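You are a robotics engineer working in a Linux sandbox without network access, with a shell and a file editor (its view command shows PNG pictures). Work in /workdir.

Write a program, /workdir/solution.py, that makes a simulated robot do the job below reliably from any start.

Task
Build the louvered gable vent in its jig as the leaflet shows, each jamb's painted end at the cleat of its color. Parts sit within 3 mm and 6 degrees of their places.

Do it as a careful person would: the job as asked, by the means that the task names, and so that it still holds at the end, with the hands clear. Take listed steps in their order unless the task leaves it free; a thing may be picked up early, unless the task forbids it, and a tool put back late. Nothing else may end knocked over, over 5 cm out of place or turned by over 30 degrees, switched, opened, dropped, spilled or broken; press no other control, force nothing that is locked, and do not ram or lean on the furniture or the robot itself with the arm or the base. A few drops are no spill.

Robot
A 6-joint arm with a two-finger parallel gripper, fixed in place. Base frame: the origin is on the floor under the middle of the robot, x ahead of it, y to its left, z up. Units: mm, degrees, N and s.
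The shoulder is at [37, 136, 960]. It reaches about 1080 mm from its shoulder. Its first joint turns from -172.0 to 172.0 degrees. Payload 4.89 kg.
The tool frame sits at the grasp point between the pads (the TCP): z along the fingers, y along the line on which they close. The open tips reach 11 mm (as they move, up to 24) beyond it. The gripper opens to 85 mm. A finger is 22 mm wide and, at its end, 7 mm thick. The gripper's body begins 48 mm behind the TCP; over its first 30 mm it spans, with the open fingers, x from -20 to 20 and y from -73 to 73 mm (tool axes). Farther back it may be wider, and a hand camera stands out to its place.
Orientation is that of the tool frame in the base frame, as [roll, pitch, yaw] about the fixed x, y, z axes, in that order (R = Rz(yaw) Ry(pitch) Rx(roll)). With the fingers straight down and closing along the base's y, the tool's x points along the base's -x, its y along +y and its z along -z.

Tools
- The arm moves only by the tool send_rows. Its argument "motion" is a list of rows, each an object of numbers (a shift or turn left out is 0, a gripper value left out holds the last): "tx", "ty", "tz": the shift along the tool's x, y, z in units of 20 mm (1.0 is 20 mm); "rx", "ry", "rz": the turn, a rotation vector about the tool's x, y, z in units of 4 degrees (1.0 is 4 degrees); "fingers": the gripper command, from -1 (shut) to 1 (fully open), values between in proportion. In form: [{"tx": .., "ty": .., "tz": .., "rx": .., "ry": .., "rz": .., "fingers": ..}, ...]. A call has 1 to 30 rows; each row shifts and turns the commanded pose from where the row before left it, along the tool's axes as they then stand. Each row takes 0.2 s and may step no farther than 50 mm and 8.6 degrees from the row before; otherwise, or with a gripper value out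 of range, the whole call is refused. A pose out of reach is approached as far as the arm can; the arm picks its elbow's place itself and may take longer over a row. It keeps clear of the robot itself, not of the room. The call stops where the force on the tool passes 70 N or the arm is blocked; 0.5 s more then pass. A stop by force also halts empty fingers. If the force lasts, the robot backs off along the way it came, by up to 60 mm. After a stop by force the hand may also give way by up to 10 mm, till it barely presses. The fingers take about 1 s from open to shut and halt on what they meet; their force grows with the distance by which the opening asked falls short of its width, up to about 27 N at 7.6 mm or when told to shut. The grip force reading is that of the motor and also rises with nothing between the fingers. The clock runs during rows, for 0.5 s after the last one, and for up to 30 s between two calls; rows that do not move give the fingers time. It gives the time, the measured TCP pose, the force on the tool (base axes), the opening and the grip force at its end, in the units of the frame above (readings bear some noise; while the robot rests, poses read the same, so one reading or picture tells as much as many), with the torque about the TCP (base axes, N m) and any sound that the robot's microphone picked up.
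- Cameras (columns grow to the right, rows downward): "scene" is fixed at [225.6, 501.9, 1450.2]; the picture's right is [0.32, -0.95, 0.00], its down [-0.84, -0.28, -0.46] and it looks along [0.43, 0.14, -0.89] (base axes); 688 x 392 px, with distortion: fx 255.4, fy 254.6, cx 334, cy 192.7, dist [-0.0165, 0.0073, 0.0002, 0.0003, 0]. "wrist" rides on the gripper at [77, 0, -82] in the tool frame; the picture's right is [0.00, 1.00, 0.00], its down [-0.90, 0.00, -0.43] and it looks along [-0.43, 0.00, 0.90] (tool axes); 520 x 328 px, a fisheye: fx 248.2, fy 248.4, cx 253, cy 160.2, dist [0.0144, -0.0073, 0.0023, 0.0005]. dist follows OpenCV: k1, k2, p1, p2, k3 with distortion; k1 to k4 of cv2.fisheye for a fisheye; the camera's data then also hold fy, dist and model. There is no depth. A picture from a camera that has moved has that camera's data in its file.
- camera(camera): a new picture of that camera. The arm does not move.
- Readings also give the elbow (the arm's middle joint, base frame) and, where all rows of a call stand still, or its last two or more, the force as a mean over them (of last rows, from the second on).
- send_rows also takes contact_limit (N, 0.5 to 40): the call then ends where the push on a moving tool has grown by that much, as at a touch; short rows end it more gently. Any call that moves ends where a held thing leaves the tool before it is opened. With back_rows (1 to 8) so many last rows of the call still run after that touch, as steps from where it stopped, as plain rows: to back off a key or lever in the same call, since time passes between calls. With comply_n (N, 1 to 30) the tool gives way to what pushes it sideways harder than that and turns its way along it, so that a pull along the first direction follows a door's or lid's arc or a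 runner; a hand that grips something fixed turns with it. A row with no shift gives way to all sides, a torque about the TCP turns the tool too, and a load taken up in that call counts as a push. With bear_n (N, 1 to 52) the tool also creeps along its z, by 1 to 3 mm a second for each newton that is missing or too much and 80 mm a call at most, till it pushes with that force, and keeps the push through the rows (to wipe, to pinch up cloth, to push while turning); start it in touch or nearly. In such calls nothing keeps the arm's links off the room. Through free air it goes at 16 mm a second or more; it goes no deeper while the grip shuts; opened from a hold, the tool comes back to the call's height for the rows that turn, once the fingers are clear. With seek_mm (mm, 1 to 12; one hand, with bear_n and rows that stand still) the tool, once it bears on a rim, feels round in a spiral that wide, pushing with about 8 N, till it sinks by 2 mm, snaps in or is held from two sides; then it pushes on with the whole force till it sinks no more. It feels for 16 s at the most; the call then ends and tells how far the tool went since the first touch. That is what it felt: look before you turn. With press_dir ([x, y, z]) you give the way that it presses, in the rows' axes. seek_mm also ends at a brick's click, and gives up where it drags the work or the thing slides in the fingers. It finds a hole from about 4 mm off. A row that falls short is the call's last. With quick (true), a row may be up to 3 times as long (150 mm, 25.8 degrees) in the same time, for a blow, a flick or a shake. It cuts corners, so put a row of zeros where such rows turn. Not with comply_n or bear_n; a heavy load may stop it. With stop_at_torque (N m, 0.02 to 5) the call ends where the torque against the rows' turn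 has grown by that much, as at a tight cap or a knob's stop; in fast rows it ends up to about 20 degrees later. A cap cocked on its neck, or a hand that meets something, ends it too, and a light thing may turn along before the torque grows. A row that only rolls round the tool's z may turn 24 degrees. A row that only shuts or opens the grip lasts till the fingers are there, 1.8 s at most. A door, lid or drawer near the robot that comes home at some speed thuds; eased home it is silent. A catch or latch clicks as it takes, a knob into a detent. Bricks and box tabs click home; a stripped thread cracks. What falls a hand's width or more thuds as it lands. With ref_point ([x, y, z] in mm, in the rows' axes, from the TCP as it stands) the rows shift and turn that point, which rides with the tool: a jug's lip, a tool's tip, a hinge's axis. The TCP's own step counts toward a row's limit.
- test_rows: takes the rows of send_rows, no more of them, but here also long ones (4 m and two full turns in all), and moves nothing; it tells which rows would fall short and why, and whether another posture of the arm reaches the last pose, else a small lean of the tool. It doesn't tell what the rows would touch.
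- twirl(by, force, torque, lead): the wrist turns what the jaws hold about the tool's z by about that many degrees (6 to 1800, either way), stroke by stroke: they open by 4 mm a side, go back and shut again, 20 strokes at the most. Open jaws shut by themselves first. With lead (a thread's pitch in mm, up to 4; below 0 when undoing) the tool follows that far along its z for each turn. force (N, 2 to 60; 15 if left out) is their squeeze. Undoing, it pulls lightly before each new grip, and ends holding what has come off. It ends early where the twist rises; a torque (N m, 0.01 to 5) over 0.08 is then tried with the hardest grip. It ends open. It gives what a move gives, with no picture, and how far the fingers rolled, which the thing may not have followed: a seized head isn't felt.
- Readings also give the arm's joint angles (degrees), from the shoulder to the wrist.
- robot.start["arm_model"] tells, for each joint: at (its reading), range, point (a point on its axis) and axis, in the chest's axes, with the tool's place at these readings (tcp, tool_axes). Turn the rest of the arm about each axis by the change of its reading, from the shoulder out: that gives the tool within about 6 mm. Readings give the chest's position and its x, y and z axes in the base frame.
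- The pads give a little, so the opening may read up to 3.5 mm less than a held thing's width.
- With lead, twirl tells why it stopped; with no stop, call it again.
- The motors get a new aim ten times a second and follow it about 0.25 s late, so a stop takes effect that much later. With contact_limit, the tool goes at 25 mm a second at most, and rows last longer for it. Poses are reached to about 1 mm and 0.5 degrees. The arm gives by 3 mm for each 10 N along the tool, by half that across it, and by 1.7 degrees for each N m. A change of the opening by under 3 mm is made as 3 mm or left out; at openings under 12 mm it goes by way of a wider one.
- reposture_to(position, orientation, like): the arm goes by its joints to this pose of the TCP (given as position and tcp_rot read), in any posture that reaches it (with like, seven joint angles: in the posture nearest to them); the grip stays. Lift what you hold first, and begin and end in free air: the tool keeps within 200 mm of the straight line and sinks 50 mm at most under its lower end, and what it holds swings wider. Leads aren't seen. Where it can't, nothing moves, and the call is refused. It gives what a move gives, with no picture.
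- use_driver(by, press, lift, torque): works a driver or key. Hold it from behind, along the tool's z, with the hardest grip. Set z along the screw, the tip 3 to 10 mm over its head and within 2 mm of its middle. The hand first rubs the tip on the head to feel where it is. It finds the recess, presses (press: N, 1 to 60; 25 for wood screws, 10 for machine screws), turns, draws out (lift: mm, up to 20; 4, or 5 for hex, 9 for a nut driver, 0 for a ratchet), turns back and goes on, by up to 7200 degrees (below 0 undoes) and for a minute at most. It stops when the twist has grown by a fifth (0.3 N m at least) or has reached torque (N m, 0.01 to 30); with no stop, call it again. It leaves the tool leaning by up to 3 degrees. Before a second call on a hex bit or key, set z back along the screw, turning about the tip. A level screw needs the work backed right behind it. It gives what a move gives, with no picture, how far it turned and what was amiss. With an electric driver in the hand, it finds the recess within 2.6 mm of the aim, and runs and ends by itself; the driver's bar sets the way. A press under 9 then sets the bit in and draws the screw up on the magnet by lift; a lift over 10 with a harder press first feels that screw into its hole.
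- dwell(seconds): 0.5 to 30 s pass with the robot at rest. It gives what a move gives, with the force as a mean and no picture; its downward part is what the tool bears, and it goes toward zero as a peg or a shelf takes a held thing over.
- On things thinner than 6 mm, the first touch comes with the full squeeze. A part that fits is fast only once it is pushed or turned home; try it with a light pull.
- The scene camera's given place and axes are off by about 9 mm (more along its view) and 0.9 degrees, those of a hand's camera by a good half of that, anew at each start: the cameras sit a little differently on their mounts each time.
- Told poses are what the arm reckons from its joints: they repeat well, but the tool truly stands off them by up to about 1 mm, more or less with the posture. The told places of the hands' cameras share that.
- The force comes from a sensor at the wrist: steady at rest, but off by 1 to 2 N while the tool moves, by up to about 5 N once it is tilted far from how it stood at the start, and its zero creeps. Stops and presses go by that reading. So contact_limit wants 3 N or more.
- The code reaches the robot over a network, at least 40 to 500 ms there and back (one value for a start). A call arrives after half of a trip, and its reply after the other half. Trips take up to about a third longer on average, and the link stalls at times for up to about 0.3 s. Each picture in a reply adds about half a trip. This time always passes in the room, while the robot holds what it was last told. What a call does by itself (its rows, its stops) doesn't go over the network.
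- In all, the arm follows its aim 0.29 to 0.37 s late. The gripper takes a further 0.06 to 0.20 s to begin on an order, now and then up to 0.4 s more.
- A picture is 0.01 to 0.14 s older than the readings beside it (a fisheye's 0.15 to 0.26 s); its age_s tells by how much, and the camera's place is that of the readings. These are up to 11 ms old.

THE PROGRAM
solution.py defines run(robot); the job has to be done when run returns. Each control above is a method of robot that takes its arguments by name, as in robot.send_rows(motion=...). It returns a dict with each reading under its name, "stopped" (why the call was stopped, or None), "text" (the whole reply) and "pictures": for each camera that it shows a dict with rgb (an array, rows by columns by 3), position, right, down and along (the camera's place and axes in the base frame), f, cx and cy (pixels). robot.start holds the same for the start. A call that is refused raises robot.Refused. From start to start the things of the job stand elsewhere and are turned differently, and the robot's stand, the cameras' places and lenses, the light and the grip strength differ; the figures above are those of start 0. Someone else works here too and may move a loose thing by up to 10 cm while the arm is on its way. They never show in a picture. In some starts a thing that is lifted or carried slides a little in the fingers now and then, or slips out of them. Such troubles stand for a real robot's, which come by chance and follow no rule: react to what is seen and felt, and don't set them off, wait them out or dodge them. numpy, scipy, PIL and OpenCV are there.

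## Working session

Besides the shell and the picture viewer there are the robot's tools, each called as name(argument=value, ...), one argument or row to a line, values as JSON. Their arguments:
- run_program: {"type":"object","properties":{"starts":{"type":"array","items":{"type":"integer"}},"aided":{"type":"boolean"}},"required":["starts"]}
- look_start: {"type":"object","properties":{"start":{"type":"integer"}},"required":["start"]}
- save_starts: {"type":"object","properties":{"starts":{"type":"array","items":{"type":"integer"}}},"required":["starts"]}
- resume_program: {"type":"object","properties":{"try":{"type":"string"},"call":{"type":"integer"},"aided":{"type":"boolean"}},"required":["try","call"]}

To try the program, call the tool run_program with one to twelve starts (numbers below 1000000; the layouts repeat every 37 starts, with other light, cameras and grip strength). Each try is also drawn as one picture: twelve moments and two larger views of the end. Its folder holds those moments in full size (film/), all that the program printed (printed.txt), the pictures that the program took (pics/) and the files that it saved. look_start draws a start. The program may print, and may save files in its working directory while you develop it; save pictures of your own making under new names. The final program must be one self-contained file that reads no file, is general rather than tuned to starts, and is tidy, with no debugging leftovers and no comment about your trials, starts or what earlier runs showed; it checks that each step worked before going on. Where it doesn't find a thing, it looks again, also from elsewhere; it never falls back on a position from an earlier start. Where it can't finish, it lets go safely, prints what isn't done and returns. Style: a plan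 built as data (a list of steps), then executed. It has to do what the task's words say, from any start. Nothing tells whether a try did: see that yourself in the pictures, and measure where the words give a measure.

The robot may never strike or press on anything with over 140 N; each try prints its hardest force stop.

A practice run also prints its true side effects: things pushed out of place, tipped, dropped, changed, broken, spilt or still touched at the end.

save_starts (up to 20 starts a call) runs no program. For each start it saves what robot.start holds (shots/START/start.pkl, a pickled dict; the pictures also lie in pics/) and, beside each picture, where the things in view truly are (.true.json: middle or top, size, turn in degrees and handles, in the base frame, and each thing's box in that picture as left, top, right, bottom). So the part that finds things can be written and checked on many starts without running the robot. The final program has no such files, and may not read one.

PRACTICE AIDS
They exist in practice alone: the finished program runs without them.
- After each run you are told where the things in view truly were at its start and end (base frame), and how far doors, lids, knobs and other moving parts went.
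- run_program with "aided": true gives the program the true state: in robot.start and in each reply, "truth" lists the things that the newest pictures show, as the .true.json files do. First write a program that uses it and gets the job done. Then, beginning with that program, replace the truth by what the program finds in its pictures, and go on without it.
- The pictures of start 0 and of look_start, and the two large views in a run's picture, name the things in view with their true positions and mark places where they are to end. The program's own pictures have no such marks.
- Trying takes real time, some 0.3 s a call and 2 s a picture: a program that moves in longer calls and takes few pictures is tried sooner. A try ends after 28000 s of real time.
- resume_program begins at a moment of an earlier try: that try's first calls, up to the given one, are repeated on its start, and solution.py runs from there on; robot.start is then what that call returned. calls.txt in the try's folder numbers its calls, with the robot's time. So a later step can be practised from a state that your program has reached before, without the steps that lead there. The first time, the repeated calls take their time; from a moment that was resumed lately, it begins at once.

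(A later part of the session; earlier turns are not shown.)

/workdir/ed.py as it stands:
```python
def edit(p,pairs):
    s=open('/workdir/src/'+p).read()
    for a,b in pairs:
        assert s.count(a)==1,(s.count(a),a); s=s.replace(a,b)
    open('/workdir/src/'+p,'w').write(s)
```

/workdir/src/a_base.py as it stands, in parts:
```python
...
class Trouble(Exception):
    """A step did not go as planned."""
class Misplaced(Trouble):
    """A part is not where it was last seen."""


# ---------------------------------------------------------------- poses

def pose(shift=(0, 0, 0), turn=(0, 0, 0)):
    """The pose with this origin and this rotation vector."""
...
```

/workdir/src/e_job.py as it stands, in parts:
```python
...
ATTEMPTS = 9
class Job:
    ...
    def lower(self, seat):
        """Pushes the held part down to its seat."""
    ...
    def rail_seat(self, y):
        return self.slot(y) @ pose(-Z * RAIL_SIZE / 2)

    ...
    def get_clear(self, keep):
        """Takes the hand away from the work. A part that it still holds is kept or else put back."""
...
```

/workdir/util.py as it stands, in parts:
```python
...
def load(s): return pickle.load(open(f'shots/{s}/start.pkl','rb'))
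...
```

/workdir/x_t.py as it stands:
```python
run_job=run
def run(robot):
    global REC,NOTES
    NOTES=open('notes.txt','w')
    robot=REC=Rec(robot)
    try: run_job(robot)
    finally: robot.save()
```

```bash
cd /workdir && sed -n 1,300p src/e_job.py
```

```text
# ---------------------------------------------------------------- grasps

GRIP_DEPTH = 24.0


class Grasp:
    """A way to take a part. `tool` is the tool's pose in the part once it is held.

    A part at the edge of the arm's reach is met `askew` (a rotation vector in its own axes, about
    the line between the pads); the closing pads then turn it straight.
    """

    def __init__(self, tool, width, askew=(0, 0, 0), cost=0.0):
        self.tool, self.width, self.askew, self.cost = tool, width, np.asarray(askew, float), cost
        self.opening = width + 14 + 0.5 * norm(self.askew)

    def meeting(self, part, back=0.0):
        """The tool's pose for taking the part, or so far above it."""
        pivot = pose(carry(self.tool, Z * 12))
        return part @ pivot @ pose(turn=self.askew) @ pose(Z * back) @ inverse(pivot) @ self.tool


def bar_grasps(size):
    """Grasps from above, the best first: upright, near the middle and with the bar's end in the camera's view."""
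    grasps = []
    for tilt, in_view in ((0, 77), (10, 77), (20, 79), (30, 85), (40, 97), (45, 107), (-15, 55)):
        for overhang, side in itertools.product(in_view + np.arange(-45, 31, 15), (0, 180)):
            along = size[0] / 2 - overhang
            tips = turned(Z, side) @ pose((along, 0, size[2] / 2 - GRIP_DEPTH)) @ DOWN @ turned(Y, tilt)
            tool = tips @ pose(-Z * finger_reach(size[1]))
            for lean, twist in itertools.product(np.arange(-32, 33, 4), (-9, -5, 0, 5, 9)):
                cost = 0.5 * abs(tilt) + 0.4 * abs(along) + 3 * (abs(lean) + abs(twist)) + 30 * (overhang > in_view)
                if along < 76:
                    grasps.append(Grasp(tool, size[1], (lean, 0, twist), cost))
    return sorted(grasps, key=lambda g: g.cost)


def frame_grasps():
    """Grasps across one of the frame's bars, the tips just clear of the bench."""
    grasps = []
    for bar, side, along in itertools.product(range(4), (90, -90), (0, 25, -25)):
        middle = (FRAME_SIZE[bar % 2] - FRAME_BAR) / 2
        height = finger_reach(FRAME_BAR) + 1.5 - FRAME_SIZE[2] / 2
        tool = turned(Z, 90 * bar) @ pose((middle, along, height), Z * side) @ DOWN
        grasps.append(Grasp(tool, FRAME_BAR, cost=5 * (bar % 2) + abs(along)))
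    return sorted(grasps, key=lambda g: g.cost)


# ---------------------------------------------------------------- the job

# How far off a known pose may be, along and about the thing's own axes.
AT_PICK = [5, 5, 0.1, 0.3, 0.05, 3]
IN_HAND = [5, 0.3, 0.1, 0.1, 0.05, 0.15]
FRAME_IN_HAND = [4, 4, 0.2, 0.1, 0.1, 0.5]
SLIDING = [5, 0.5, 6, 0.1, 4, 0.3]
IN_JIG = [0.8, 0.8, 0.05, 0.05, 0.02, 0.2]
DRIFT = [1, 1, 0.6, 0.08, 0.08, 0.15]

# Where the wrist camera looks from, in the jig's axes: x, y, the way it faces and the tool's tilt.
NEAR_VIEWS = [(420, -40, 180, 10), (320, -170, 90, 0), (250, -120, 0, 10), (0, -140, 90, 0), (130, -60, 180, 10),
              (-230, 0, 180, 10), (-330, -110, 90, 0), (-130, -80, 0, 10), (-420, 0, 0, 10)]
FAR_VIEWS = [(-110, 110, 0, 10), (130, 130, 0, 10), (370, 150, 180, 10)]
VIEW_SHIFTS = [(0, 0, 290), (50, -50, 330), (-50, 30, 260), (0, -90, 370)]

TEETH_Y = (-18.4, 17.6)        # where a bar can rest across the jambs, clear of mouths and dowels
ATTEMPTS = 9


class Job:
    def __init__(self, robot, kinds):
        self.arm = Arm(robot)
        self.kinds = kinds
        self.jig, self.leaflet, self.loose, self.placed = None, None, [], []
        self.held = None
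        self.hold = None           # the held part's pose in the tool
        self.source = None         # where it was taken from, and the grasp
        self.surveys = 0

    @property
    def things(self):
        return [t for t in (self.jig, self.leaflet, self.held) if t] + self.placed + self.loose

    @property
    def bench(self):
        return self.jig.at[2, 3] - JIG_BOARD

    # ------------------------------------------------------------ getting about

    def travel(self, target, opening=None):
        """Goes up, across and down to the target, bending the way towards the robot where it has to."""
        arm = self.arm
        outline = np.vstack(hand_points(FULL_OPENING))
        if self.held:
            outline = np.vstack([outline, carry(self.hold, self.held.shape.pieces[:, 0])])
        level = self.jig.at[2, 3] + 115
        ends = [raised(t, max(0, level - carry(t, outline)[:, 2].min())) for t in (arm.aim, target)]
        poses = [ends[0]] + arm.way(*ends, 30)
        bends = np.array([norm((self.backed_off(t, outline, 4) - t)[:3, 3]) for t in poses])
        steps = np.arange(len(poses))
        bends = (bends - 12 * np.abs(steps - steps[:, None])).max(1)
        poses = [arm.inward(t, bend) for t, bend in zip(poses, bends)]
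        poses = arm.way(arm.aim, poses[0], 30) + poses[1:] + arm.way(poses[-1], target, 20)
        arm.send(poses, None if opening is None else [opening], rest=2)

    def backed_off(self, tool, outline, spare):
        """The pose, shifted towards the robot till it is within reach and clear of the leaflet."""
        leaflets = [self.leaflet] if self.leaflet else []
        for _ in range(100):
            if self.arm.posture(tool)[0] > spare and is_clear(carry(tool, outline), leaflets, 12):
                break
            tool = self.arm.inward(tool, 4)
        return tool

    def look_from(self, views, shift):
        pictures = []
        for x, y, facing, tilt in views:
            camera = self.jig.at @ pose(np.add((x, y, 0), shift), Z * (facing + 180)) @ DOWN @ turned(Y, tilt)
            tool = self.backed_off(camera @ pose(-CAMERA_IN_TOOL), np.vstack(hand_points(FULL_OPENING)), 20)
            self.travel(tool, FULL_OPENING)
            pictures.append(self.arm.look())
        return pictures

    # ------------------------------------------------------------ finding

    def jig_sightings(self):
        """Rough poses of the jig: from the scene camera, then from a sweep of the wrist camera."""
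        arm = self.arm
        bearing = np.degrees(np.arctan2(*(arm.at[:3, 3] - arm.hub)[1::-1]))
        yield find_jig(arm.look('scene'))
        for swing in (0, 25, 50, 75, -25, -50):
            arm.move(arm.drawn_in(raised(arm.aim, max(0, BENCH + 330 - arm.aim[2, 3]))),
                     pose((*arm.hub[:2], BENCH + 330), Z * (bearing + swing)) @ pose(X * 560, Z * 180) @ DOWN, rest=2)
            yield find_jig(arm.look())
            yield find_jig(arm.look('scene'))

    def get_bearings(self):
        """Finds the jig, the leaflet behind it and the parts, and learns how the wrist camera sits."""
        sightings = (at for at in self.jig_sightings() if at is not None)
        for rough, shift in zip(sightings, VIEW_SHIFTS):
            self.jig = Thing('jig', rough)
            pictures = self.look_from(NEAR_VIEWS, shift)
            frame = find_frame(pictures, BENCH, mount_slack=MOUNT_SLACK)
            score, self.jig.at = Chart(pictures, rough, (190, 190)).search(
                self.jig.shape, pose(Z * (BENCH + JIG_BOARD)), range(-8, 9), count=1, levels=4)[0]
            if frame and score > 0.8:
                break
        else:
            raise Trouble('the jig or the face frame was not found')
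        self.leaflet = Thing('leaflet', find_leaflet(pictures, self.jig.at)[1])
        pictures += self.look_from(FAR_VIEWS, shift)
        bars = [kind for kind in self.kinds if kind != 'frame']
        self.loose = [frame] + find_bars(pictures, self.jig.at, bars, [self.jig, frame])
        groups = [([t], [2, 2, 0.05, 0.05, 0.02, 1]) for t in self.loose]
        fit(pictures, [([self.jig] + self.loose, [2, 2, 1, 0.05, 0.05, 0.5])] + groups, (), 4, MOUNT_SLACK, JITTER)
        note('bearings', score, len(self.loose), gap_between(np.eye(4), self.arm.mount), self.jig.at[:3, 3])  # DEV
        if len(self.loose) < len(self.kinds):
            self.survey()

    def survey(self):
        """Finds the loose parts anew, each time from other places."""
        self.surveys += 1
        pictures = self.look_from(NEAR_VIEWS + FAR_VIEWS, VIEW_SHIFTS[self.surveys % len(VIEW_SHIFTS)])
        bars = [kind for kind in self.kinds[len(self.placed):] if kind != 'frame']
        hints = [t for t in self.loose if t.kind != 'frame']
        on_dowels = self.jig.at[2, 3] + JAMB_SIZE[2] + DOWEL_HEIGHT / 2
        frame = find_frame(pictures, self.bench) or find_frame(pictures, on_dowels, [8, 8, 5, 2, 2, 3])
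        self.loose = [frame] if frame else []
        self.loose += find_bars(pictures, self.jig.at, bars, [self.jig] + self.placed + self.loose, hints)
        note('survey', [t.kind for t in self.loose])  # DEV

    # ------------------------------------------------------------ taking

    def has_room(self, tool, opening, taken):
        """Whether the hand touches nothing at this pose; the fingers may be round the thing taken."""
        fingers, body = (carry(tool, points) for points in hand_points(opening))
        hand = np.vstack([fingers, body])
        return (hand[:, 2].min() > self.bench + 1 and is_clear(hand, [self.leaflet], 8)
                and is_clear(body, [taken], 4) and is_clear(hand, [t for t in self.things if t is not taken], 1.2))

    def choose(self, thing, seat):
        """The best grasp that serves both where the part is and at its seat, and the way round that it goes in."""
        arm = self.arm
        for grasp in frame_grasps() if thing.kind == 'frame' else bar_grasps(SIZES[thing.kind]):
            tool = grasp.meeting(thing.at)
            if not (arm.reaches(tool) and arm.reaches(grasp.meeting(thing.at, 35), 3)):
                continue
            flips = [np.eye(4)] if 'jamb' in thing.kind else [np.eye(4), turned(Z, 180)]
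            flips = [f for f in flips if arm.reaches(seat @ f @ grasp.tool)
                     and self.has_room(seat @ f @ grasp.tool, grasp.width + 12, thing)]
            if flips and self.has_room(tool, grasp.opening, thing):
                roll = arm.posture(tool)[1]
                return grasp, min(flips, key=lambda f: abs(arm.posture(seat @ f @ grasp.tool)[1] - roll))
        raise Misplaced(f'the {thing.kind} cannot be reached')

    def pick(self, kind, seat, wary):
        """Takes the nearest loose part of a kind. If wary, it doubts the grip on the word of a picture alone."""
        arm = self.arm
        thing = min((t for t in self.loose if t.kind == kind), key=lambda t: norm(t.at[:3, 3] - arm.hub), default=None)
        if thing is None:
            raise Misplaced(f'no {kind} was found')
        grasp, flip = self.choose(thing, seat)
        self.travel(arm.drawn_in(grasp.meeting(thing.at, 110 if kind == 'frame' else 60), 4), FULL_OPENING)
        share = fit([arm.look()], [([thing], AT_PICK)], self.things)[thing][0]
        note('pick', kind, grasp.cost, grasp.askew, share, call())  # DEV
        if share < (FRAME_SEEN if kind == 'frame' else SEEN) * (1 if wary else 0.7):
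            raise Misplaced(f'the {kind} is no longer where it was')
        arm.learn_sag()
        arm.move(grasp.meeting(thing.at, 35), opening=grasp.opening, rest=3)
        arm.learn_sag()
        if arm.move(grasp.meeting(thing.at), step=5, contact_limit=6):
            raise Misplaced(f'the fingers met something on their way to the {kind}')
        arm.grip(0)
        if not -2 < arm.opening - grasp.width < 4:
            raise Misplaced(f'the fingers did not close on the {kind}')
        hold = self.hold_after(grasp.meeting(thing.at), inverse(flip @ grasp.tool))
        picture = arm.look()
        share, height = self.in_hand(picture, kind, hold)
        sits_right = cross_bars_show if kind == 'frame' else end_shows
        if wary and not (share > SEEN and sits_right(picture, Thing(kind, arm.at @ hold))):
            raise Misplaced(f'the {kind} was not gripped at the right place')
        self.loose.remove(thing)
        self.held, self.hold, self.source = thing, hold, (thing.at, grasp)
        arm.move(grasp.meeting(thing.at, 30 if thing.at[2, 2] > 0.95 else 60), step=6)
        self.mind_grip()
        sunk = height - self.in_hand(arm.look(), kind, hold)[1]
        note('   lifted', share, sunk, arm.opening)  # DEV
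        if wary and sunk > 14:
            self.set_back()
            raise Trouble(f'the {kind} slid too far in the fingers')

    def hold_after(self, tool, hold):
        """A part's hold, given that the tool stands where it does and not quite at the pose meant."""
        shift, turn = gap_between(tool, self.arm.at)
        return inverse(pose(shift * (1, 0, 1), turn * Y)) @ hold

    def in_hand(self, picture, kind, hold):
        """How well a gripped part shows, and how much higher than its hold says."""
        part = Thing(kind, picture.tool @ hold)
        for reach in (8, 4):
            share = fit([picture], [([part], [2, 2, 6, 2, 2, 0.3] if kind == 'frame' else SLIDING)], (), reach)[part][0]
        between_pads = carry(inverse(hold), Z * 15)
        return share, (carry(part.at, between_pads) - carry(picture.tool, Z * 15))[2]

    def is_holding(self):
        return self.held is not None and abs(self.arm.opening - self.source[1].width) < 2

    def mind_grip(self):
        if not self.is_holding():
            raise Trouble(f'the {self.held.kind} has left the fingers')

    def tool_for(self, part):
        return part @ inverse(self.hold)

    def set_back(self):
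        """Returns the held part to where it was taken from."""
        arm = self.arm
        place, grasp = self.source
        if norm((grasp.meeting(place, 30) - arm.aim)[:3, 3]) > 5:
            self.travel(grasp.meeting(place, 60))
        arm.press(grasp.meeting(place, -1), 6)
        arm.grip(grasp.opening)
        self.give_up(place)

    def give_up(self, place):
        """Counts the held part as loose again, to be looked for at this place."""
        self.held.at = place
        self.loose.append(self.held)
        self.held = None

    # ------------------------------------------------------------ placing

    def settle(self, rest):
        """Rests the held part on a level support, grips it anew if it has slid, and looks how it sits."""
        arm, part = self.arm, self.held
        self.travel(self.tool_for(raised(rest, 40)))
        self.mind_grip()
        arm.learn_sag()
        early = arm.press(self.tool_for(raised(rest, -10)), 4) - 10
        note(' settle', early, arm.force)  # DEV
        if early < -7:
            raise Trouble(f'the {part.kind} found nothing to rest on')
        if abs(early) > 1.5:
            arm.grip(self.source[1].width + 6)
            arm.move(self.tool_for(rest), step=4)
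            arm.grip(0)
        self.mind_grip()
        part.at = arm.at @ self.hold_after(self.tool_for(rest), self.hold)
        was, jig = part.at, self.jig.at  # DEV
        if part.kind == 'frame':
            f = (  # DEV
            fit([arm.look()], [([part], FRAME_IN_HAND)], self.things, reach=8)
            )  # DEV
        else:
            f = (  # DEV
            self.look_at_jig(([part], IN_HAND))
            )  # DEV
        self.hold = inverse(arm.at) @ part.at
        note(' check', f[part], gap_between(was, part.at), 'jig', gap_between(jig, self.jig.at)[0], true_gap(part), call())  # DEV
```

```bash
cd /workdir && sed -n 300,530p src/e_job.py
```

```text
        note(' check', f[part], gap_between(was, part.at), 'jig', gap_between(jig, self.jig.at)[0], true_gap(part), call())  # DEV

    def look_at_jig(self, *groups):
        """Fits the jig, the parts in it and these groups to a new picture."""
        groups = [*groups, ([self.jig] + self.placed, DRIFT), *(([t], IN_JIG) for t in self.placed)]
        return fit([self.arm.look()], groups, self.things, reach=8)

    def bring(self, part):
        """Lifts the held part off its support and brings it to a pose in free air, as exactly as the arm can."""
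        arm, tool = self.arm, self.tool_for(part)
        ends = np.outer([-0.5, 0.5], X * SIZES[self.held.kind])
        arm.move(raised(arm.aim, 18), step=6)
        if arm.move(raised(tool, 10), step=5, contact_limit=6):
            raise Trouble(f'the {self.held.kind} met something on its way')
        for attempt in range(6):
            arm.learn_sag(0.7)
            if attempt:
                arm.move(raised(tool, 5) @ turned(Z, (-1) ** attempt), rest=0)
            arm.move(tool, step=3)
            miss = carry(inverse(part) @ arm.at @ self.hold, ends) - ends
            if np.abs(miss * (0.7, 1, 0.7)).max() < 0.6:
                break
        note('   bring', attempt, np.abs(miss).max())  # DEV
        self.mind_grip()

    def feel(self, tag, part):  # DEV
        ends = np.outer([-0.5, 0.5], X * SIZES[self.held.kind])  # DEV
        R = self.jig.at[:3, :3].T  # DEV
        miss, force = carry(inverse(part) @ self.arm.at @ self.hold, ends) - ends, R @ self.arm.reading['force']  # DEV
        if np.abs(miss).max() > 1.3 or norm(force) > 2.5: note(' ', tag, miss, force, R @ self.arm.reading['ft_torque'])  # DEV

    def lower(self, seat):
        """Pushes the held part down to its seat."""
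        for force in (8, 16):
            high = self.arm.press(self.tool_for(raised(seat, -force / 3)), force, step=3.5) - force / 3
            note('   lower', high, self.arm.force)  # DEV
            if high < 2:
                return
        raise Trouble(f'the {self.held.kind} does not go down')

    def press_home(self, spot, way):
        """Presses on a spot with the shut fingers, against the given way. Returns how far it stands out."""
        arm = self.arm
        tool = pose(spot + Z * finger_reach(0), Z * (heading(arm.aim @ turned(Z, 90)) + 90)) @ DOWN
        roll = arm.posture(tool)[1]
        tool = tool @ turned(Z, np.clip(roll, 8 - ROLL_LIMIT, ROLL_LIMIT - 8) - roll)
        start = arm.drawn_in(pose(way * (25 if way[2] > 0.95 else 60)) @ tool, 4)
        arm.move(raised(start, max(0, (arm.aim - start)[2, 3])), start, opening=0, step=20, rest=5)
        arm.learn_sag()
        for force in (5, 15):
            proud = arm.press(pose(way * -8) @ tool, force, step=3.5) - 8
            note('   pat', proud, arm.force)  # DEV
            if proud < 1.5:
                break
        arm.move(raised(arm.aim, 30), step=15, rest=0)
        return proud

    def leave(self, seat, spots):
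        """Draws the opened fingers off the part and feels, at these spots of it, that it is home."""
        arm, part, way = self.arm, self.held, seat[:3, 2]
        part.at, self.held = seat, None
        arm.move(raised(arm.aim, 45), step=10, rest=0)
        proud = [self.press_home(spot, way) for spot in carry(seat, spots)]
        if min(proud) < -6:
            raise Misplaced(f'the {part.kind} is not in its place')
        if max(proud) > 3.5:
            part.at = pose(way * np.mean(proud)) @ seat
            self.loose.append(part)
            raise Trouble(f'the {part.kind} is not home')
        self.placed.append(part)
        arm.move(arm.drawn_in(raised(arm.aim, 30)), opening=FULL_OPENING, rest=5)
        f = (  # DEV
        self.look_at_jig()
        )  # DEV
        note(' placed', f[part], gap_between(self.jig.at, part.at)[0], true_gap(part), call())  # DEV

    def slot(self, y):
        """The pose midway between the jambs' tops, this far along them."""
        red, blue = (carry(t.at, (y, 0, JAMB_SIZE[2] / 2)) for t in self.placed[:2])
        return pose((red + blue) / 2, Z * np.degrees(np.arctan2(*(blue - red)[1::-1])))

    def enter(self, y, depth, roll):
        """Sets the held bar upright into both grooves, one end after the other."""
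        arm = self.arm
        upright = pose(Z * SIZES[self.held.kind][2] / 2)
        self.settle(self.slot(TEETH_Y[int(y > 0)]) @ upright)
        side = np.sign(arm.at[:3, 0] @ self.jig.at[:3, 0])

        def bar(x, z, roll):
            return self.slot(y) @ pose((side * x, 0, z), Y * side * roll) @ upright

        self.bring(bar(-2.5, 4 + 100 * sin(roll), roll))
        free = arm.force
        for part in (bar(-2.5, 0, roll), bar(2, 0, roll), bar(2, -depth, 0), bar(0, -depth, 0)):
            arm.move(self.tool_for(part), step=2)
            self.feel('enter', part)  # DEV
        if (arm.force - free)[2] > 5:
            raise Trouble(f'the {self.held.kind} missed a groove')

    # ------------------------------------------------------------ the steps

    def jamb_seat(self, x):
        return self.jig.at @ pose((x, 0, JAMB_SIZE[2] / 2), Z * 90)

    def put_jamb(self, x):
        self.settle(raised(self.jamb_seat(x / 2), JIG_PANEL))
        seat = self.jamb_seat(x)
        self.bring(raised(seat, 20))
        self.lower(seat)
        self.arm.grip(JAMB_SIZE[1] + 16)
        self.leave(seat, [Z * JAMB_SIZE / 2])

    def rail_seat(self, y):
        return self.slot(y) @ pose(-Z * RAIL_SIZE / 2)

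    def put_rail(self, y):
        self.enter(y, 4, 2.0)
        self.lower(self.rail_seat(y))
        self.arm.grip(RAIL_SIZE[1] + 12)
        self.leave(self.rail_seat(y), [Z * RAIL_SIZE / 2])

    def slat_mouth(self, y):
        return self.slot(y) @ pose(Z * SLAT_SIZE / 2)

    def put_slat(self, y):
        """Leans the slat over the mouth's edge and lets it slide down its grooves."""
        arm = self.arm
        self.enter(y - 0.1, 2.5, 1.6)
        edge = self.slot(y) @ pose(-Y * MOUTH / 2)

        def tool(lean):
            return self.tool_for(edge @ turned(X, -lean) @ pose((0, 4.4, SLAT_SIZE[2] / 2 - 4.3)))

        lean = max([0] + [a for a in range(2, 23, 2)
                          if arm.reaches(tool(a + 4)) and self.has_room(tool(a + 4), 30, self.held)])
        free = arm.force
        arm.send([tool(a) for a in np.linspace(0, lean, 2 + lean // 3)], rest=1)
        self.feel('lean %d' % lean, tool(lean) @ self.hold)  # DEV
        if norm(arm.force - free) > 8:
            raise Trouble('the slat does not lean into its grooves')
        arm.grip(13)
        away = edge[:3, :3] @ (0, cos(lean), -sin(lean)) * (11 + 24 * tan(22 - lean))
        arm.send([pose(away * share) @ arm.aim for share in np.linspace(0, 1, 5)], np.linspace(13, 30, 5), rest=3)
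        self.leave(self.slot(y) @ turned(X, -LOUVER) @ pose(-Z * 33), [(0, -3, SLAT_SIZE[2] / 2 - 1)])

    def frame_seat(self, y):
        return self.slot(y) @ pose(Z * FRAME_SIZE / 2)

    def put_frame(self, y):
        arm = self.arm
        self.settle(raised(self.frame_seat(y - 14), DOWEL_HEIGHT))
        seat = self.frame_seat(y)
        self.bring(raised(seat, DOWEL_HEIGHT + 6))
        high = (  # DEV
        arm.press(self.tool_for(seat), 6, step=2)
        )  # DEV
        note('   lower', high, arm.force)  # DEV
        arm.grip(FRAME_BAR + 14)
        self.leave(seat, [(side * (FRAME_SIZE[0] - FRAME_BAR) / 2, 0, FRAME_SIZE[2] / 2) for side in (-1, 1)])

    # ------------------------------------------------------------ carrying on

    def carry_out(self, step):
        """Tries a step till it has worked. After every third failure it begins afresh."""
        for attempt in range(1, ATTEMPTS + 1):
            third = attempt % 3 == 0
            try:
                snap(self, call()[1:])  # DEV
                if not self.held:
                    self.pick(step.kind, step.seat(self, step.at), wary=not third)
                return step.put(self, step.at)
            except Trouble as trouble:
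                print(f'{step.name}: {trouble}')
                note('TROUBLE', str(trouble), call(), self.arm.opening); self.arm.look(); self.arm.look('scene')  # DEV
                self.get_clear(keep=not third)
                if third or isinstance(trouble, Misplaced):
                    self.survey()
        raise Trouble(f'given up after {ATTEMPTS} attempts')

    def get_clear(self, keep):
        """Takes the hand away from the work. A part that it still holds is kept or else put back."""
        arm = self.arm
        if self.is_holding():
            arm.move(arm.drawn_in(raised(arm.aim, 60)), step=8)
            if keep:
                return
            self.set_back()
        elif self.held:
            self.give_up(self.source[0])
        arm.grip(arm.opening + 8)
        arm.move(arm.drawn_in(arm.aim @ pose(-Z * 45)), step=10)

    def retire(self):
        """Leaves the empty hand well above the bench, on the robot's side of the jig."""
        self.get_clear(keep=False)
        if self.jig:
            self.travel(self.arm.inward(raised(self.arm.aim, 60), 150), FULL_OPENING)


# ---------------------------------------------------------------- the plan

Step = collections.namedtuple('Step', 'name kind seat put at')

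PLAN = [
    Step('red tipped jamb', 'red jamb', Job.jamb_seat, Job.put_jamb, -JAMB_X),
    Step('blue tipped jamb', 'blue jamb', Job.jamb_seat, Job.put_jamb, JAMB_X),
    Step('rail at the painted ends', 'rail', Job.rail_seat, Job.put_rail, -RAIL_Y),
    Step('rail at the bare ends', 'rail', Job.rail_seat, Job.put_rail, RAIL_Y),
    Step('first slat', 'slat', Job.slat_mouth, Job.put_slat, MOUTHS_Y[0]),
    Step('second slat', 'slat', Job.slat_mouth, Job.put_slat, MOUTHS_Y[1]),
    Step('third slat', 'slat', Job.slat_mouth, Job.put_slat, MOUTHS_Y[2]),
    Step('fourth slat', 'slat', Job.slat_mouth, Job.put_slat, MOUTHS_Y[3]),
    Step('face frame', 'frame', Job.frame_seat, Job.put_frame, 0.0),
]


def run(robot):
    job = Job(robot, [step.kind for step in PLAN])
    try:
        job.get_bearings()
        for step in PLAN:
            job.carry_out(step)
    except Trouble as trouble:
        print(f'Stopped: {trouble}.')
    try:
        job.retire()
    except Trouble as trouble:
        print(f'The hand could not be taken clear: {trouble}.')
    left = [step.name for step in PLAN[len(job.placed):]]
    print('Not done: ' + ', '.join(left) + '.' if left else 'The vent is built.')
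```

View /workdir/start0/pics/000_scene.png

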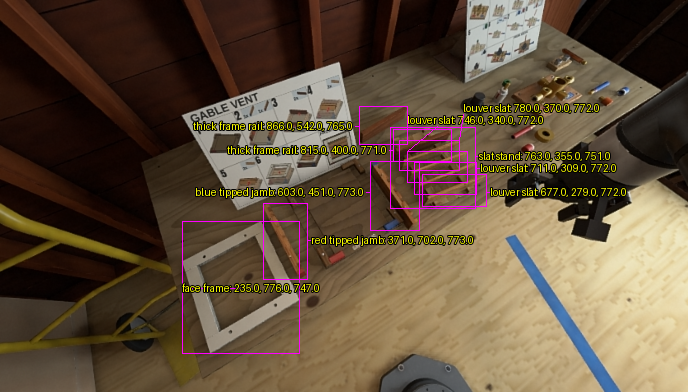

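```bash
cd /workdir && ls runs | tail -30; grep -l "does not go down" runs/02[1-4]*/printed.txt; for r in $(grep -l "does not go down" runs/024*/printed.txt); do d=$(dirname $r); echo == $d; head -60 $d/notes.txt | cut -c1-170; done | head -190
```

```text
019_start96
019_start97
020_start90
020_start91
020_start96
021_start101
021_start102
021_start103
021_start90
021_start91
021_start96
021_start98
021_start99
022_start100
022_start106
022_start109
022_start113
022_start121
022_start132
023_start107
024_start111
024_start112
024_start115
024_start117
024_start120
024_start124
024_start129
024_start131
024_start132
024_start136
runs/021_start98/printed.txt
runs/021_start99/printed.txt
runs/024_start117/printed.txt
runs/024_start120/printed.txt
runs/024_start129/printed.txt
== runs/024_start117
bearings 1.38 9 ((6.87 -3.16 12.6) (-0.09 0.76 0.63)) (539.0 495.4 752.1)
pick red jamb 40.2 (0.00 0.00 9.00) 0.90 #28
TROUBLE the red jamb was not gripped at the right place #32 18.8
survey (frame slat slat blue jamb rail slat rail red jamb slat)
pick red jamb 25.2 (-4.00 0.00 0.00) 0.95 #64
   end 1.27 True
   lifted 0.86 -0.46 18.1
TROUBLE the arm stopped in row 4: the held thing left the tool; the commanded pose is now the measured one #71 0.00
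pick red jamb 25.2 (-4.00 0.00 0.00) 0.63 #77
   lifted 0.57 1.48 18.1
    touch 9.83 (1.10 0.20 0.20)
 settle -0.27 (1.40 -0.10 0.80)
 check (0.53 27.3) ((0.74 -0.14 0.04) (0.00 0.01 -0.10)) jig (0.05 0.42 0.39) TRUE (-17.9 -0.12 -0.19) tilt 0 #88
   bring 1 0.51
    touch 11.5 (0.60 -0.10 0.50)
   lower 8.87 (0.40 0.10 1.30)
   lower 8.77 (0.60 0.90 1.10)
TROUBLE the red jamb does not go down #96 18.1
survey (frame blue jamb red jamb rail slat rail slat slat slat)
pick red jamb 28.2 (0.00 0.00 5.00) 0.95 #133
   end 1.15 True
   lifted 0.90 -0.23 18.1
    touch 10.1 (1.10 0.90 0.90)
 settle -0.21 (1.00 0.60 1.10)
 check (0.85 27.3) ((0.12 0.04 0.05) (-0.04 0.02 -0.10)) jig (-0.01 0.07 0.12) TRUE (0.70 -0.20 -0.56) tilt 0 #144
   bring 0 0.64
    touch 8.38 (-0.80 -1.10 -0.90)
    touch 6.78 (0.70 0.60 -0.20)
   lower 4.01 (1.30 0.50 -0.10)
   lower 3.81 (1.70 0.00 1.20)
TROUBLE the red jamb does not go down #151 18.1
    touch 13.2 (2.00 -0.10 -0.60)
 settle 3.33 (1.10 0.60 0.00)
 check (0.89 27.8) ((-0.34 0.10 0.04) (-0.04 0.02 -0.10)) jig (-0.04 0.05 0.02) TRUE (1.06 -0.40 -0.67) tilt 1 #161
   bring 5 2.30
   lower -0.69 (1.80 -0.70 30.2)
    touch 15.8 (1.60 0.10 1.00)
   pat 7.81 (-0.20 -0.90 6.40)
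    touch 7.20 (0.70 -0.40 1.60)
   pat -0.71 (1.30 1.10 0.60)
 placed (0.85 57.0) (-101.4 0.07 28.0) TRUE (0.49 -0.34 -0.22) tilt 0 #185
pick blue jamb 13.2 (0.00 0.00 0.00) 0.95 #188
   end 0.99 True
   lifted 0.79 -0.15 18.1
    touch 9.92 (1.10 0.10 0.20)
 settle -0.08 (1.00 0.10 0.80)
 check (0.80 33.4) ((0.44 -0.07 0.01) (0.02 -0.00 -0.14)) jig (-0.02 -0.22 0.13) TRUE (0.35 0.16 -0.36) tilt 0 #198
   bring 1 0.59
    touch 6.21 (1.00 0.50 1.20)
   lower -0.05 (-1.20 -2.30 6.10)
    touch 7.03 (0.90 0.50 1.30)
   pat -0.97 (0.90 0.40 1.30)
 placed (0.93 59.2) (101.3 0.24 28.0) TRUE (1.32 -0.27 -0.16) tilt 0 #213
pick rail 9.40 (0.00 0.00 0.00) 0.82 #215
   end 1.10 True
   lifted 0.94 -0.05 14.8
TROUBLE the arm stopped in row 10: the held thing left the tool; the commanded pose is now the measured one #222 0.00
pick rail 9.40 (0.00 0.00 0.00) 0.31 #228
TROUBLE the rail is no longer where it was #228 85.1
survey (frame rail slat slat slat slat rail)
== runs/024_start120
bearings 1.53 9 ((1.69 0.72 0.33) (0.28 -0.51 -0.10)) (585.3 412.8 752.2)
pick red jamb 28.2 (0.00 0.00 -5.00) 0.85 #27
   end 1.92 True
   lifted 0.75 -0.10 18.1
    touch 9.93 (0.00 -0.30 0.10)
 settle -0.17 (-0.10 0.10 0.90)
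 check (0.63 35.5) ((0.18 0.42 0.05) (-0.03 0.02 -0.09)) jig (-0.26 0.47 0.45) TRUE (-0.21 -0.43 -0.26) tilt 0 #38
   bring 1 0.40
    touch 9.88 (-0.40 -0.20 -0.80)
    touch 6.58 (-0.40 -0.70 0.50)
   lower 3.71 (-0.50 -0.60 0.30)
   lower 3.61 (-1.70 -1.10 2.40)
TROUBLE the red jamb does not go down #47 18.1
    touch 13.4 (-0.20 -0.20 -0.60)
 settle 2.93 (-0.60 -0.20 0.20)
 check (0.72 32.4) ((-0.07 -0.02 0.05) (-0.02 0.01 -0.05)) jig (0.21 -0.07 -0.07) TRUE (0.35 -0.57 -0.70) tilt 0 #57
   bring 2 0.60
    touch 10.3 (-0.40 -0.30 -0.30)
    touch 6.81 (-0.80 -0.20 1.40)
   lower 4.14 (-0.80 -0.80 1.80)
   lower 4.04 (-0.10 -0.60 -0.30)
TROUBLE the red jamb does not go down #68 18.1
    touch 13.6 (-0.80 -0.10 0.30)
 settle 3.38 (-0.30 -0.10 1.00)
 check (0.67 31.6) ((-0.84 -0.06 0.04) (-0.01 0.01 -0.04)) jig (-0.09 0.12 0.35) TRUE (-0.09 -0.91 -0.60) tilt 0 #78
   bring 1 0.69
    touch 7.82 (-0.40 0.30 -0.20)
    touch 6.72 (-1.10 -0.60 0.40)
   lower 3.85 (-1.10 -0.40 1.40)
   lower 3.75 (-0.70 -0.50 -0.20)
TROUBLE the red jamb does not go down #87 18.1
    touch 2.32 (-0.30 -0.20 -0.40)
survey (frame blue jamb red jamb slat slat rail rail slat slat)
pick red jamb 13.2 (0.00 0.00 0.00) 0.86 #123
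   end 1.93 True
   lifted 0.78 0.88 18.1
    touch 10.8 (-0.40 -0.50 1.00)
 settle 0.17 (-0.80 -0.40 0.50)
 check (0.66 31.6) ((1.03 0.27 0.03) (-0.04 0.01 -0.06)) jig (0.14 0.10 -0.05) TRUE (0.00 -0.78 -0.91) tilt 0 #134
   bring 0 0.58
    touch 11.7 (-0.40 -0.40 -0.70)
    touch 8.80 (-0.40 -0.20 -0.70)
    touch 6.90 (-0.50 -0.50 0.00)
   lower 4.03 (-0.30 -0.80 -0.10)
   lower 3.93 (-0.20 -1.00 0.30)
TROUBLE the red jamb does not go down #142 18.1
    touch 13.5 (0.20 -0.40 -0.20)
 settle 3.02 (-0.10 -0.70 0.10)
 check (0.59 32.1) ((0.08 -0.17 0.05) (-0.01 0.01 -0.04)) jig (0.06 -0.18 0.16) TRUE (0.20 -0.35 -0.87) tilt 0 #152
   bring 5 0.89
   lower -0.25 (-0.80 -1.10 3.00)
    touch 7.35 (-0.20 -0.50 1.20)
   pat -0.65 (-0.20 -0.20 0.70)
 placed (0.78 58.3) (-101.9 -0.26 28.0) TRUE (0.18 -0.14 0.18) tilt 0 #174
pick blue jamb 13.2 (0.00 0.00 0.00) 0.81 #176
   end 0.50 True
   lifted 0.70 0.74 18.1
    touch 10.7 (-0.70 -0.60 0.60)
 settle 0.65 (-0.50 -0.30 0.30)
 check (0.78 43.6) ((-0.14 -0.41 0.03) (0.01 -0.01 -0.11)) jig (0.05 -0.79 0.15) TRUE (-0.04 0.31 -0.08) tilt 0 #187
== runs/024_start129
bearings 1.37 9 ((-0.26 -2.72 -2.18) (0.32 -0.25 0.29)) (587.4 521.6 752.4)
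pick red jamb 40.2 (0.00 0.00 -9.00) 0.84 #27
   end 1.17 True
   lifted 0.82 0.51 17.9
    touch 10.2 (-0.60 0.00 1.30)
 settle 0.24 (-0.20 -0.20 1.40)
 check (0.63 37.2) ((-1.25 0.30 0.04) (-0.05 0.01 0.03)) jig (-0.05 0.59 0.61) TRUE (-0.60 0.38 -0.46) tilt 0 #38
   bring 5 0.97
    touch 10.7 (-0.50 0.00 -0.20)
    touch 6.41 (-1.00 -0.10 0.90)
   lower 3.54 (-1.60 -0.80 2.50)
   lower 3.34 (-0.60 -0.10 0.30)
TROUBLE the red jamb does not go down #55 17.9
    touch 12.9 (-0.40 -0.80 0.30)
 settle 2.67 (-0.40 -0.20 0.80)
 check (0.69 40.3) ((0.73 0.01 0.03) (-0.00 0.01 -0.13)) jig (-0.10 -0.18 -0.03) TRUE (0.30 0.29 -1.03) tilt 0 #65
   bring 1 0.55
    touch 10.2 (-0.30 -0.30 -0.30)
    touch 7.10 (-1.10 -0.20 -0.30)
   lower 4.33 (-2.30 -1.20 2.40)
   lower 4.23 (-0.90 0.00 -0.10)
TROUBLE the red jamb does not go down #74 17.9
    touch 14.1 (-0.80 -0.60 -0.20)
 settle 3.78 (-0.60 -0.30 0.60)
 check (0.78 40.6) ((0.01 -0.03 0.06) (-0.02 0.02 0.04)) jig (0.26 0.05 0.17) TRUE (-0.18 0.37 -1.04) tilt 0 #84
   bring 3 0.63
   lower -0.37 (-1.60 -1.00 3.50)
    touch 7.07 (-0.70 0.00 0.50)
   pat -1.03 (-0.20 -0.10 0.70)
 placed (0.77 60.1) (-101.3 -0.12 28.0) TRUE (0.11 0.20 -0.50) tilt 0 #102
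pick blue jamb 19.2 (0.00 0.00 0.00) 0.92 #104
   end 1.88 True
   lifted 0.91 0.28 17.9
    touch 10.4 (-0.60 -0.20 0.70)
 settle 0.40 (-0.90 0.00 0.70)
 check (0.72 36.2) ((0.13 0.19 0.06) (-0.02 0.02 -0.05)) jig (-0.18 0.17 0.43) TRUE (-0.67 0.84 -0.49) tilt 0 #114
   bring 0 0.59
    touch 5.25 (-0.70 0.20 0.20)
   lower 2.48 (-0.10 -0.10 0.80)
   lower 1.98 (-3.00 -0.80 13.3)
    touch 7.79 (-0.10 0.20 1.00)
   pat -0.21 (-0.30 -0.30 1.10)
 placed (0.84 68.0) (101.2 -0.10 28.0) TRUE (-0.57 -0.15 -0.49) tilt 0 #128
pick rail 9.40 (0.00 0.00 0.00) 0.96 #130
   end 0.63 True
   lifted 0.88 -3.72 14.7
    touch 9.49 (-1.10 0.50 1.30)
 settle -0.51 (-0.70 0.30 1.10)
 check (0.85 21.6) ((-1.10 -0.32 0.01) (0.01 -0.01 -0.15)) jig (0.17 -0.21 0.41) TRUE (-0.24 -0.32 -0.62) tilt 0 #140
   bring 5 0.45
   lower -0.67 (-1.70 0.00 4.00)
    touch 7.00 (-0.60 -0.10 1.10)
   pat -1.00 (-1.10 -0.20 1.10)
 placed (0.95 36.6) (0.53 -92.0 31.0) TRUE (-0.44 -0.25 -0.78) tilt 0 #166
pick rail 9.40 (0.00 0.00 0.00) 0.88 #168
   end 0.64 True
   lifted 0.95 -4.48 14.7
    touch 9.06 (-0.30 -0.10 1.00)
 settle -0.94 (-0.10 0.20 0.70)
 check (0.95 23.3) ((0.48 -0.29 0.00) (0.01 -0.01 -0.19)) jig (-0.03 -0.42 0.33) TRUE (0.42 -0.03 -0.69) tilt 0 #178
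```

```bash
cd /workdir && cat ed.py stats.py plan2.py; sed -n 1,80p dev.py
```

```text
def edit(p,pairs):
    s=open('/workdir/src/'+p).read()
    for a,b in pairs:
        assert s.count(a)==1,(s.count(a),a); s=s.replace(a,b)
    open('/workdir/src/'+p,'w').write(s)
import glob,sys,re,numpy as np
np.set_printoptions(precision=2,suppress=True,linewidth=200)
D={}
for f in sorted(sum((glob.glob(f'runs/{a}*/notes.txt') for a in sys.argv[1:]),[])):
    kind=None
    for l in open(f):
        w=l.split()
        if w[0]=='pick': kind='jamb' if w[2]=='jamb' else w[1]; D.setdefault(('near',kind),[]).append(float(w[-2]))
        if w[0] in('pat','settle','lower','end'): D.setdefault((w[0],kind),[]).append(float(w[1]))
        if w[0]=='bring': D.setdefault(('bring miss',''),[]).append(float(w[2])); D.setdefault(('bring n',''),[]).append(float(w[1]))
        if w[0]=='lifted': D.setdefault(('sunk',kind),[]).append(float(w[2])); D.setdefault(('gripshare',kind),[]).append(float(w[1]))
        if w[0] in('check','placed') and 'TRUE' in l:
            v=[float(x) for x in l.split('TRUE (')[1].split(')')[0].split()]
            for a,x in zip('xy',v): D.setdefault((w[0]+' '+a,kind),[]).append(x)
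for k in sorted(D): print('%-12s %-6s'%k,len(D[k]),np.percentile(D[k],[0,5,50,95,100]))
from dev import *
leaf=pickle.load(open('leaf.pkl','rb'))
class R: pass
def job_of(s):
    r=R(); r.start=pickle.load(open(f'shots/{s}/start.pkl','rb')); job=Job(r,[p.kind for p in PLAN])
    job.jig=Thing('jig',pose((*JIGS[str(s)][:2],752),Z*JIGS[str(s)][2])); job.leaflet=Thing('leaflet',leaf[s])
    job.loose=[t for t in map(from_truth,json.load(open(f'shots/{s}/pics/000_scene.true.json'))['things']) if t]
    return job
if __name__=='__main__':
  for s in (map(int,sys.argv[1:]) if sys.argv[1:] else range(37)):
    job=job_of(s); arm=job.arm; line=[]
    for st in PLAN:
        t=min((t for t in job.loose if t.kind==st.kind),key=lambda t:norm(t.at[:3,3]-arm.hub)); seat=st.seat(job,st.at)
        try:
            g,f=job.choose(t,seat); tilt=np.degrees(np.arcsin(g.tool[0,2]))
            if g.cost>14: line.append('%s c%d tilt%d al%d %s'%(st.kind,g.cost,tilt,g.tool[0,3],g.askew[[0,2]].astype(int)))
            spot=carry(seat,Z*25) if st.kind!='slat' else carry(job.slot(st.at),(0,27,45))
            pat=pose(spot+Z*24,Z*(heading(seat@f@g.tool@turned(Z,90))+90))@DOWN
            if not arm.reaches(pat) or not job.has_room(raised(pat,15),0,t): line.append('PAT '+st.name)
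        except Trouble: line.append(st.kind+' NONE spare %d'%arm.posture(t.at@DOWN)[0])
        job.loose.remove(t); t.at=seat if st.kind!='slat' else job.slot(st.at)@turned(X,-35)@pose(-Z*33); job.placed.append(t)
    if line: print(s,'; '.join(line),flush=True)
import glob, pickle, json, time, sys
exec(''.join(open(f).read() for f in sorted(glob.glob('/workdir/src/*.py'))))
exec(open('/workdir/x_dev.py').read())
from PIL import Image
def save(a,n): Image.fromarray(a).save(n)
def overlay(p,things,k=3,g=.7):
    im=cv2.resize((255*(p.data['rgb']/255.)**g).astype(np.uint8),None,fx=k,fy=k,interpolation=cv2.INTER_CUBIC)
    for t in things:
        e=Edges(p,t,things,3)
        if not e.count: continue
        off,st=e.match(.8)
        for i,o,s,w in zip(e.index,off,st,e.weight):
            a,b=t.shape.pieces[i]; uv=(p.pixels(carry(t.at,[a*.7+b*.3,a*.3+b*.7]))+.5)*k-.5
            cv2.line(im,*[tuple((u*16).astype(int)) for u in uv],(0,255,0) if abs(o)<.9 and s>.02 else (255,0,255),1,cv2.LINE_AA,4)
    return im
def pics_of(run,mount):
    L=pickle.load(open(f'/workdir/runs/{run}/log.pkl','rb')); out=[]; r=L[0][2]
    for i,(n,k,o) in enumerate(L):
        if n=='camera':
            if k['camera']=='wrist': p=Picture(o['pictures']['wrist'],mount,tool_pose(r),r['finger_gap']); p.call=i; out.append(p)
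        elif 'position' in o: r=o
    return out
def snap_of(run,name): return pickle.load(open(f'/workdir/runs/{run}/snap_{name}.pkl','rb'))
def tile(ims,n):
    ims=list(ims)+[ims[0]*0]*(-len(ims)%n)
    return np.vstack([np.hstack(ims[i:i+n]) for i in range(0,len(ims),n)])
JIGS=json.load(open('/workdir/jigs.json'))
def survey_of(run):
    L=pickle.load(open(f'/workdir/runs/{run}/log.pkl','rb')); s=int(run.split('start')[1])%37
    truth=[t for t in map(from_truth,json.load(open(f'/workdir/shots/{s}/pics/000_scene.true.json'))['things']) if t]
    return pics_of(run,np.eye(4)),Picture(L[0][2]['pictures']['scene'],np.eye(4)),pose((*JIGS[str(s)][:2],752),Z*JIGS[str(s)][2]),truth
```

```bash
cd /workdir && cat > slips.py <<'EOF'
from dev import *
for f in sorted(glob.glob('runs/0[12]*/log.pkl')):
    try: L=pickle.load(open(f,'rb'))
    except Exception as e: continue
    last=None
    for i,(n,k,o) in enumerate(L):
        if n=='send_rows':
            if k['motion'][-1].get('fingers',1)==-1 and o['finger_gap']>5: last=np.array(o['position']),o['finger_gap'],o['time']
            if o['stopped'] and 'left the tool' in o['stopped']:
                print(f[5:-8],i,'gap',last[1],'moved',np.array(o['position'])-last[0],'dt %.1f'%(o['time']-last[2]),o.get('sound'))
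EOF
python slips.py; cat shots/0/pics/000_scene.true.json | head -c 2500
```

```text
019_start90 33 gap 17.9 moved [  8.7 -13.  101.9] dt 3.3 None
019_start90 217 gap 8.1 moved [-35.5  39.7  95.1] dt 3.7 None
019_start93 86 gap 14.8 moved [-43.   32.7  97.2] dt 4.0 None
019_start95 156 gap 8.0 moved [-15.9  19.6  97.5] dt 4.2 None
020_start96 34 gap 18.0 moved [  9.1  -1.8 127.6] dt 3.7 None
021_start90 118 gap 14.8 moved [-18.2   6.1 120.9] dt 4.0 None
021_start90 274 gap 32.0 moved [ 0.   0.  28.8] dt 1.7 None
021_start98 128 gap 14.8 moved [-83.4  30.2 127.5] dt 4.4 None
022_start109 292 gap 32.1 moved [ 39.1 -33.7 126.5] dt 4.1 None
022_start121 267 gap 32.0 moved [-0.2 -0.5 29. ] dt 2.5 None
024_start117 71 gap 18.1 moved [  1.9  -1.5 125.7] dt 3.7 None
024_start117 222 gap 15.2 moved [-152.9   62.2  120.9] dt 4.9 None
{"time_s": 0.0, "things": [{"name": "red tipped jamb", "centre": [371.0, 702.0, 773.0], "size": [18.0, 220.0, 66.0], "yaw": -40.0, "tilt": 0, "foot_top_z": [740.0, 806.0], "box": [263, 203, 307, 279]}, {"name": "blue tipped jamb", "centre": [603.0, 451.0, 773.0], "size": [18.0, 220.0, 66.0], "yaw": 136.0, "tilt": 0, "foot_top_z": [740.0, 806.0], "box": [370, 161, 419, 230]}, {"name": "louver slat", "centre": [677.0, 279.0, 772.0], "size": [201.0, 8.0, 52.0], "yaw": -49.0, "tilt": 0, "foot_top_z": [746.0, 798.0], "box": [422, 174, 486, 206]}, {"name": "louver slat", "centre": [711.0, 309.0, 772.0], "size": [201.0, 8.0, 52.0], "yaw": -49.0, "tilt": 0, "foot_top_z": [746.0, 798.0], "box": [414, 162, 476, 194]}, {"name": "louver slat", "centre": [746.0, 340.0, 772.0], "size": [201.0, 8.0, 52.0], "yaw": -49.0, "tilt": 0, "foot_top_z": [746.0, 798.0], "box": [407, 151, 467, 182]}, {"name": "louver slat", "centre": [780.0, 370.0, 772.0], "size": [201.0, 8.0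, 52.0], "yaw": -49.0, "tilt": 0, "foot_top_z": [746.0, 798.0], "box": [399, 140, 459, 170]}, {"name": "thick frame rail", "centre": [815.0, 400.0, 771.0], "size": [201.0, 15.0, 50.0], "yaw": -49.0, "tilt": 0, "foot_top_z": [746.0, 796.0], "box": [393, 129, 451, 161]}, {"name": "thick frame rail", "centre": [866.0, 542.0, 765.0], "size": [201.0, 15.0, 50.0], "yaw": -35.0, "tilt": 0, "foot_top_z": [740.0, 790.0], "box": [359, 106, 407, 144]}, {"name": "face frame", "centre": [235.0, 776.0, 747.0], "size": [248.0, 234.0, 15.0], "yaw": -131.0, "tilt": 0, "foot_top_z": [740.0, 755.0], "box": [182, 221, 299, 353]}, {"name": "slat stand", "centre": [763.0, 355.0, 751.0], "size": [150.0, 270.0, 22.0], "yaw": -49.0, "tilt": 0, "foot_top_z": [740.0, 762.0], "box": [390, 127, 475, 208]}]}
```

```bash
cd /workdir && cp -r src src_v3 && python - <<'EOF'
from ed import edit
edit('a_base.py',[('''    """A part is not where it was last seen."""
''','''    """A part is not where it was last seen."""


class Doubt(Misplaced):
    """A picture suggests that a part is not where it was last seen."""
''')])
edit('e_job.py',[
("raise Misplaced(f'the {kind} is no longer where it was')","raise Doubt(f'the {kind} is no longer where it was')"),
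("raise Misplaced(f'the {kind} was not gripped at the right place')","raise Doubt(f'the {kind} was not gripped at the right place')"),
("raise Trouble(f'the {kind} slid too far in the fingers')","raise Doubt(f'the {kind} slid too far in the fingers')"),
('''    def lower(self, seat):
        """Pushes the held part down to its seat."""
''','''    def lower(self, seat, enough):
        """Pushes the held part down to its seat, or so near to it that a pat does the rest."""
'''),
('''            if high < 2:
                return
        raise Trouble(f'the {self.held.kind} does not go down')''','''            if high < 2:
                break
        if high > enough:
            raise Trouble(f'the {self.held.kind} does not go down')'''),
("self.lower(seat)","self.lower(seat, 6)"),
("self.lower(self.rail_seat(y))","self.lower(self.rail_seat(y), 4)"),
('''        """Tries a step till it has worked. After every third failure it begins afresh."""
        for attempt in range(1, ATTEMPTS + 1):
            third = attempt % 3 == 0
''','''        """Tries a step till it has worked. After every third failure it begins afresh."""
        doubts = 0
        for attempt in range(1, ATTEMPTS + 1):
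'''),
("wary=not third)","wary=doubts < 2)"),
('''                self.get_clear(keep=not third)
                if third or isinstance(trouble, Misplaced):
''','''                doubts = doubts + 1 if isinstance(trouble, Doubt) else 0
                self.get_clear(keep=attempt % 3 > 0)
                if not self.held:
'''),
])
EOF
python build.py x_dev.py x_t.py && python -c "import solution"
```

```text
(no output)
```

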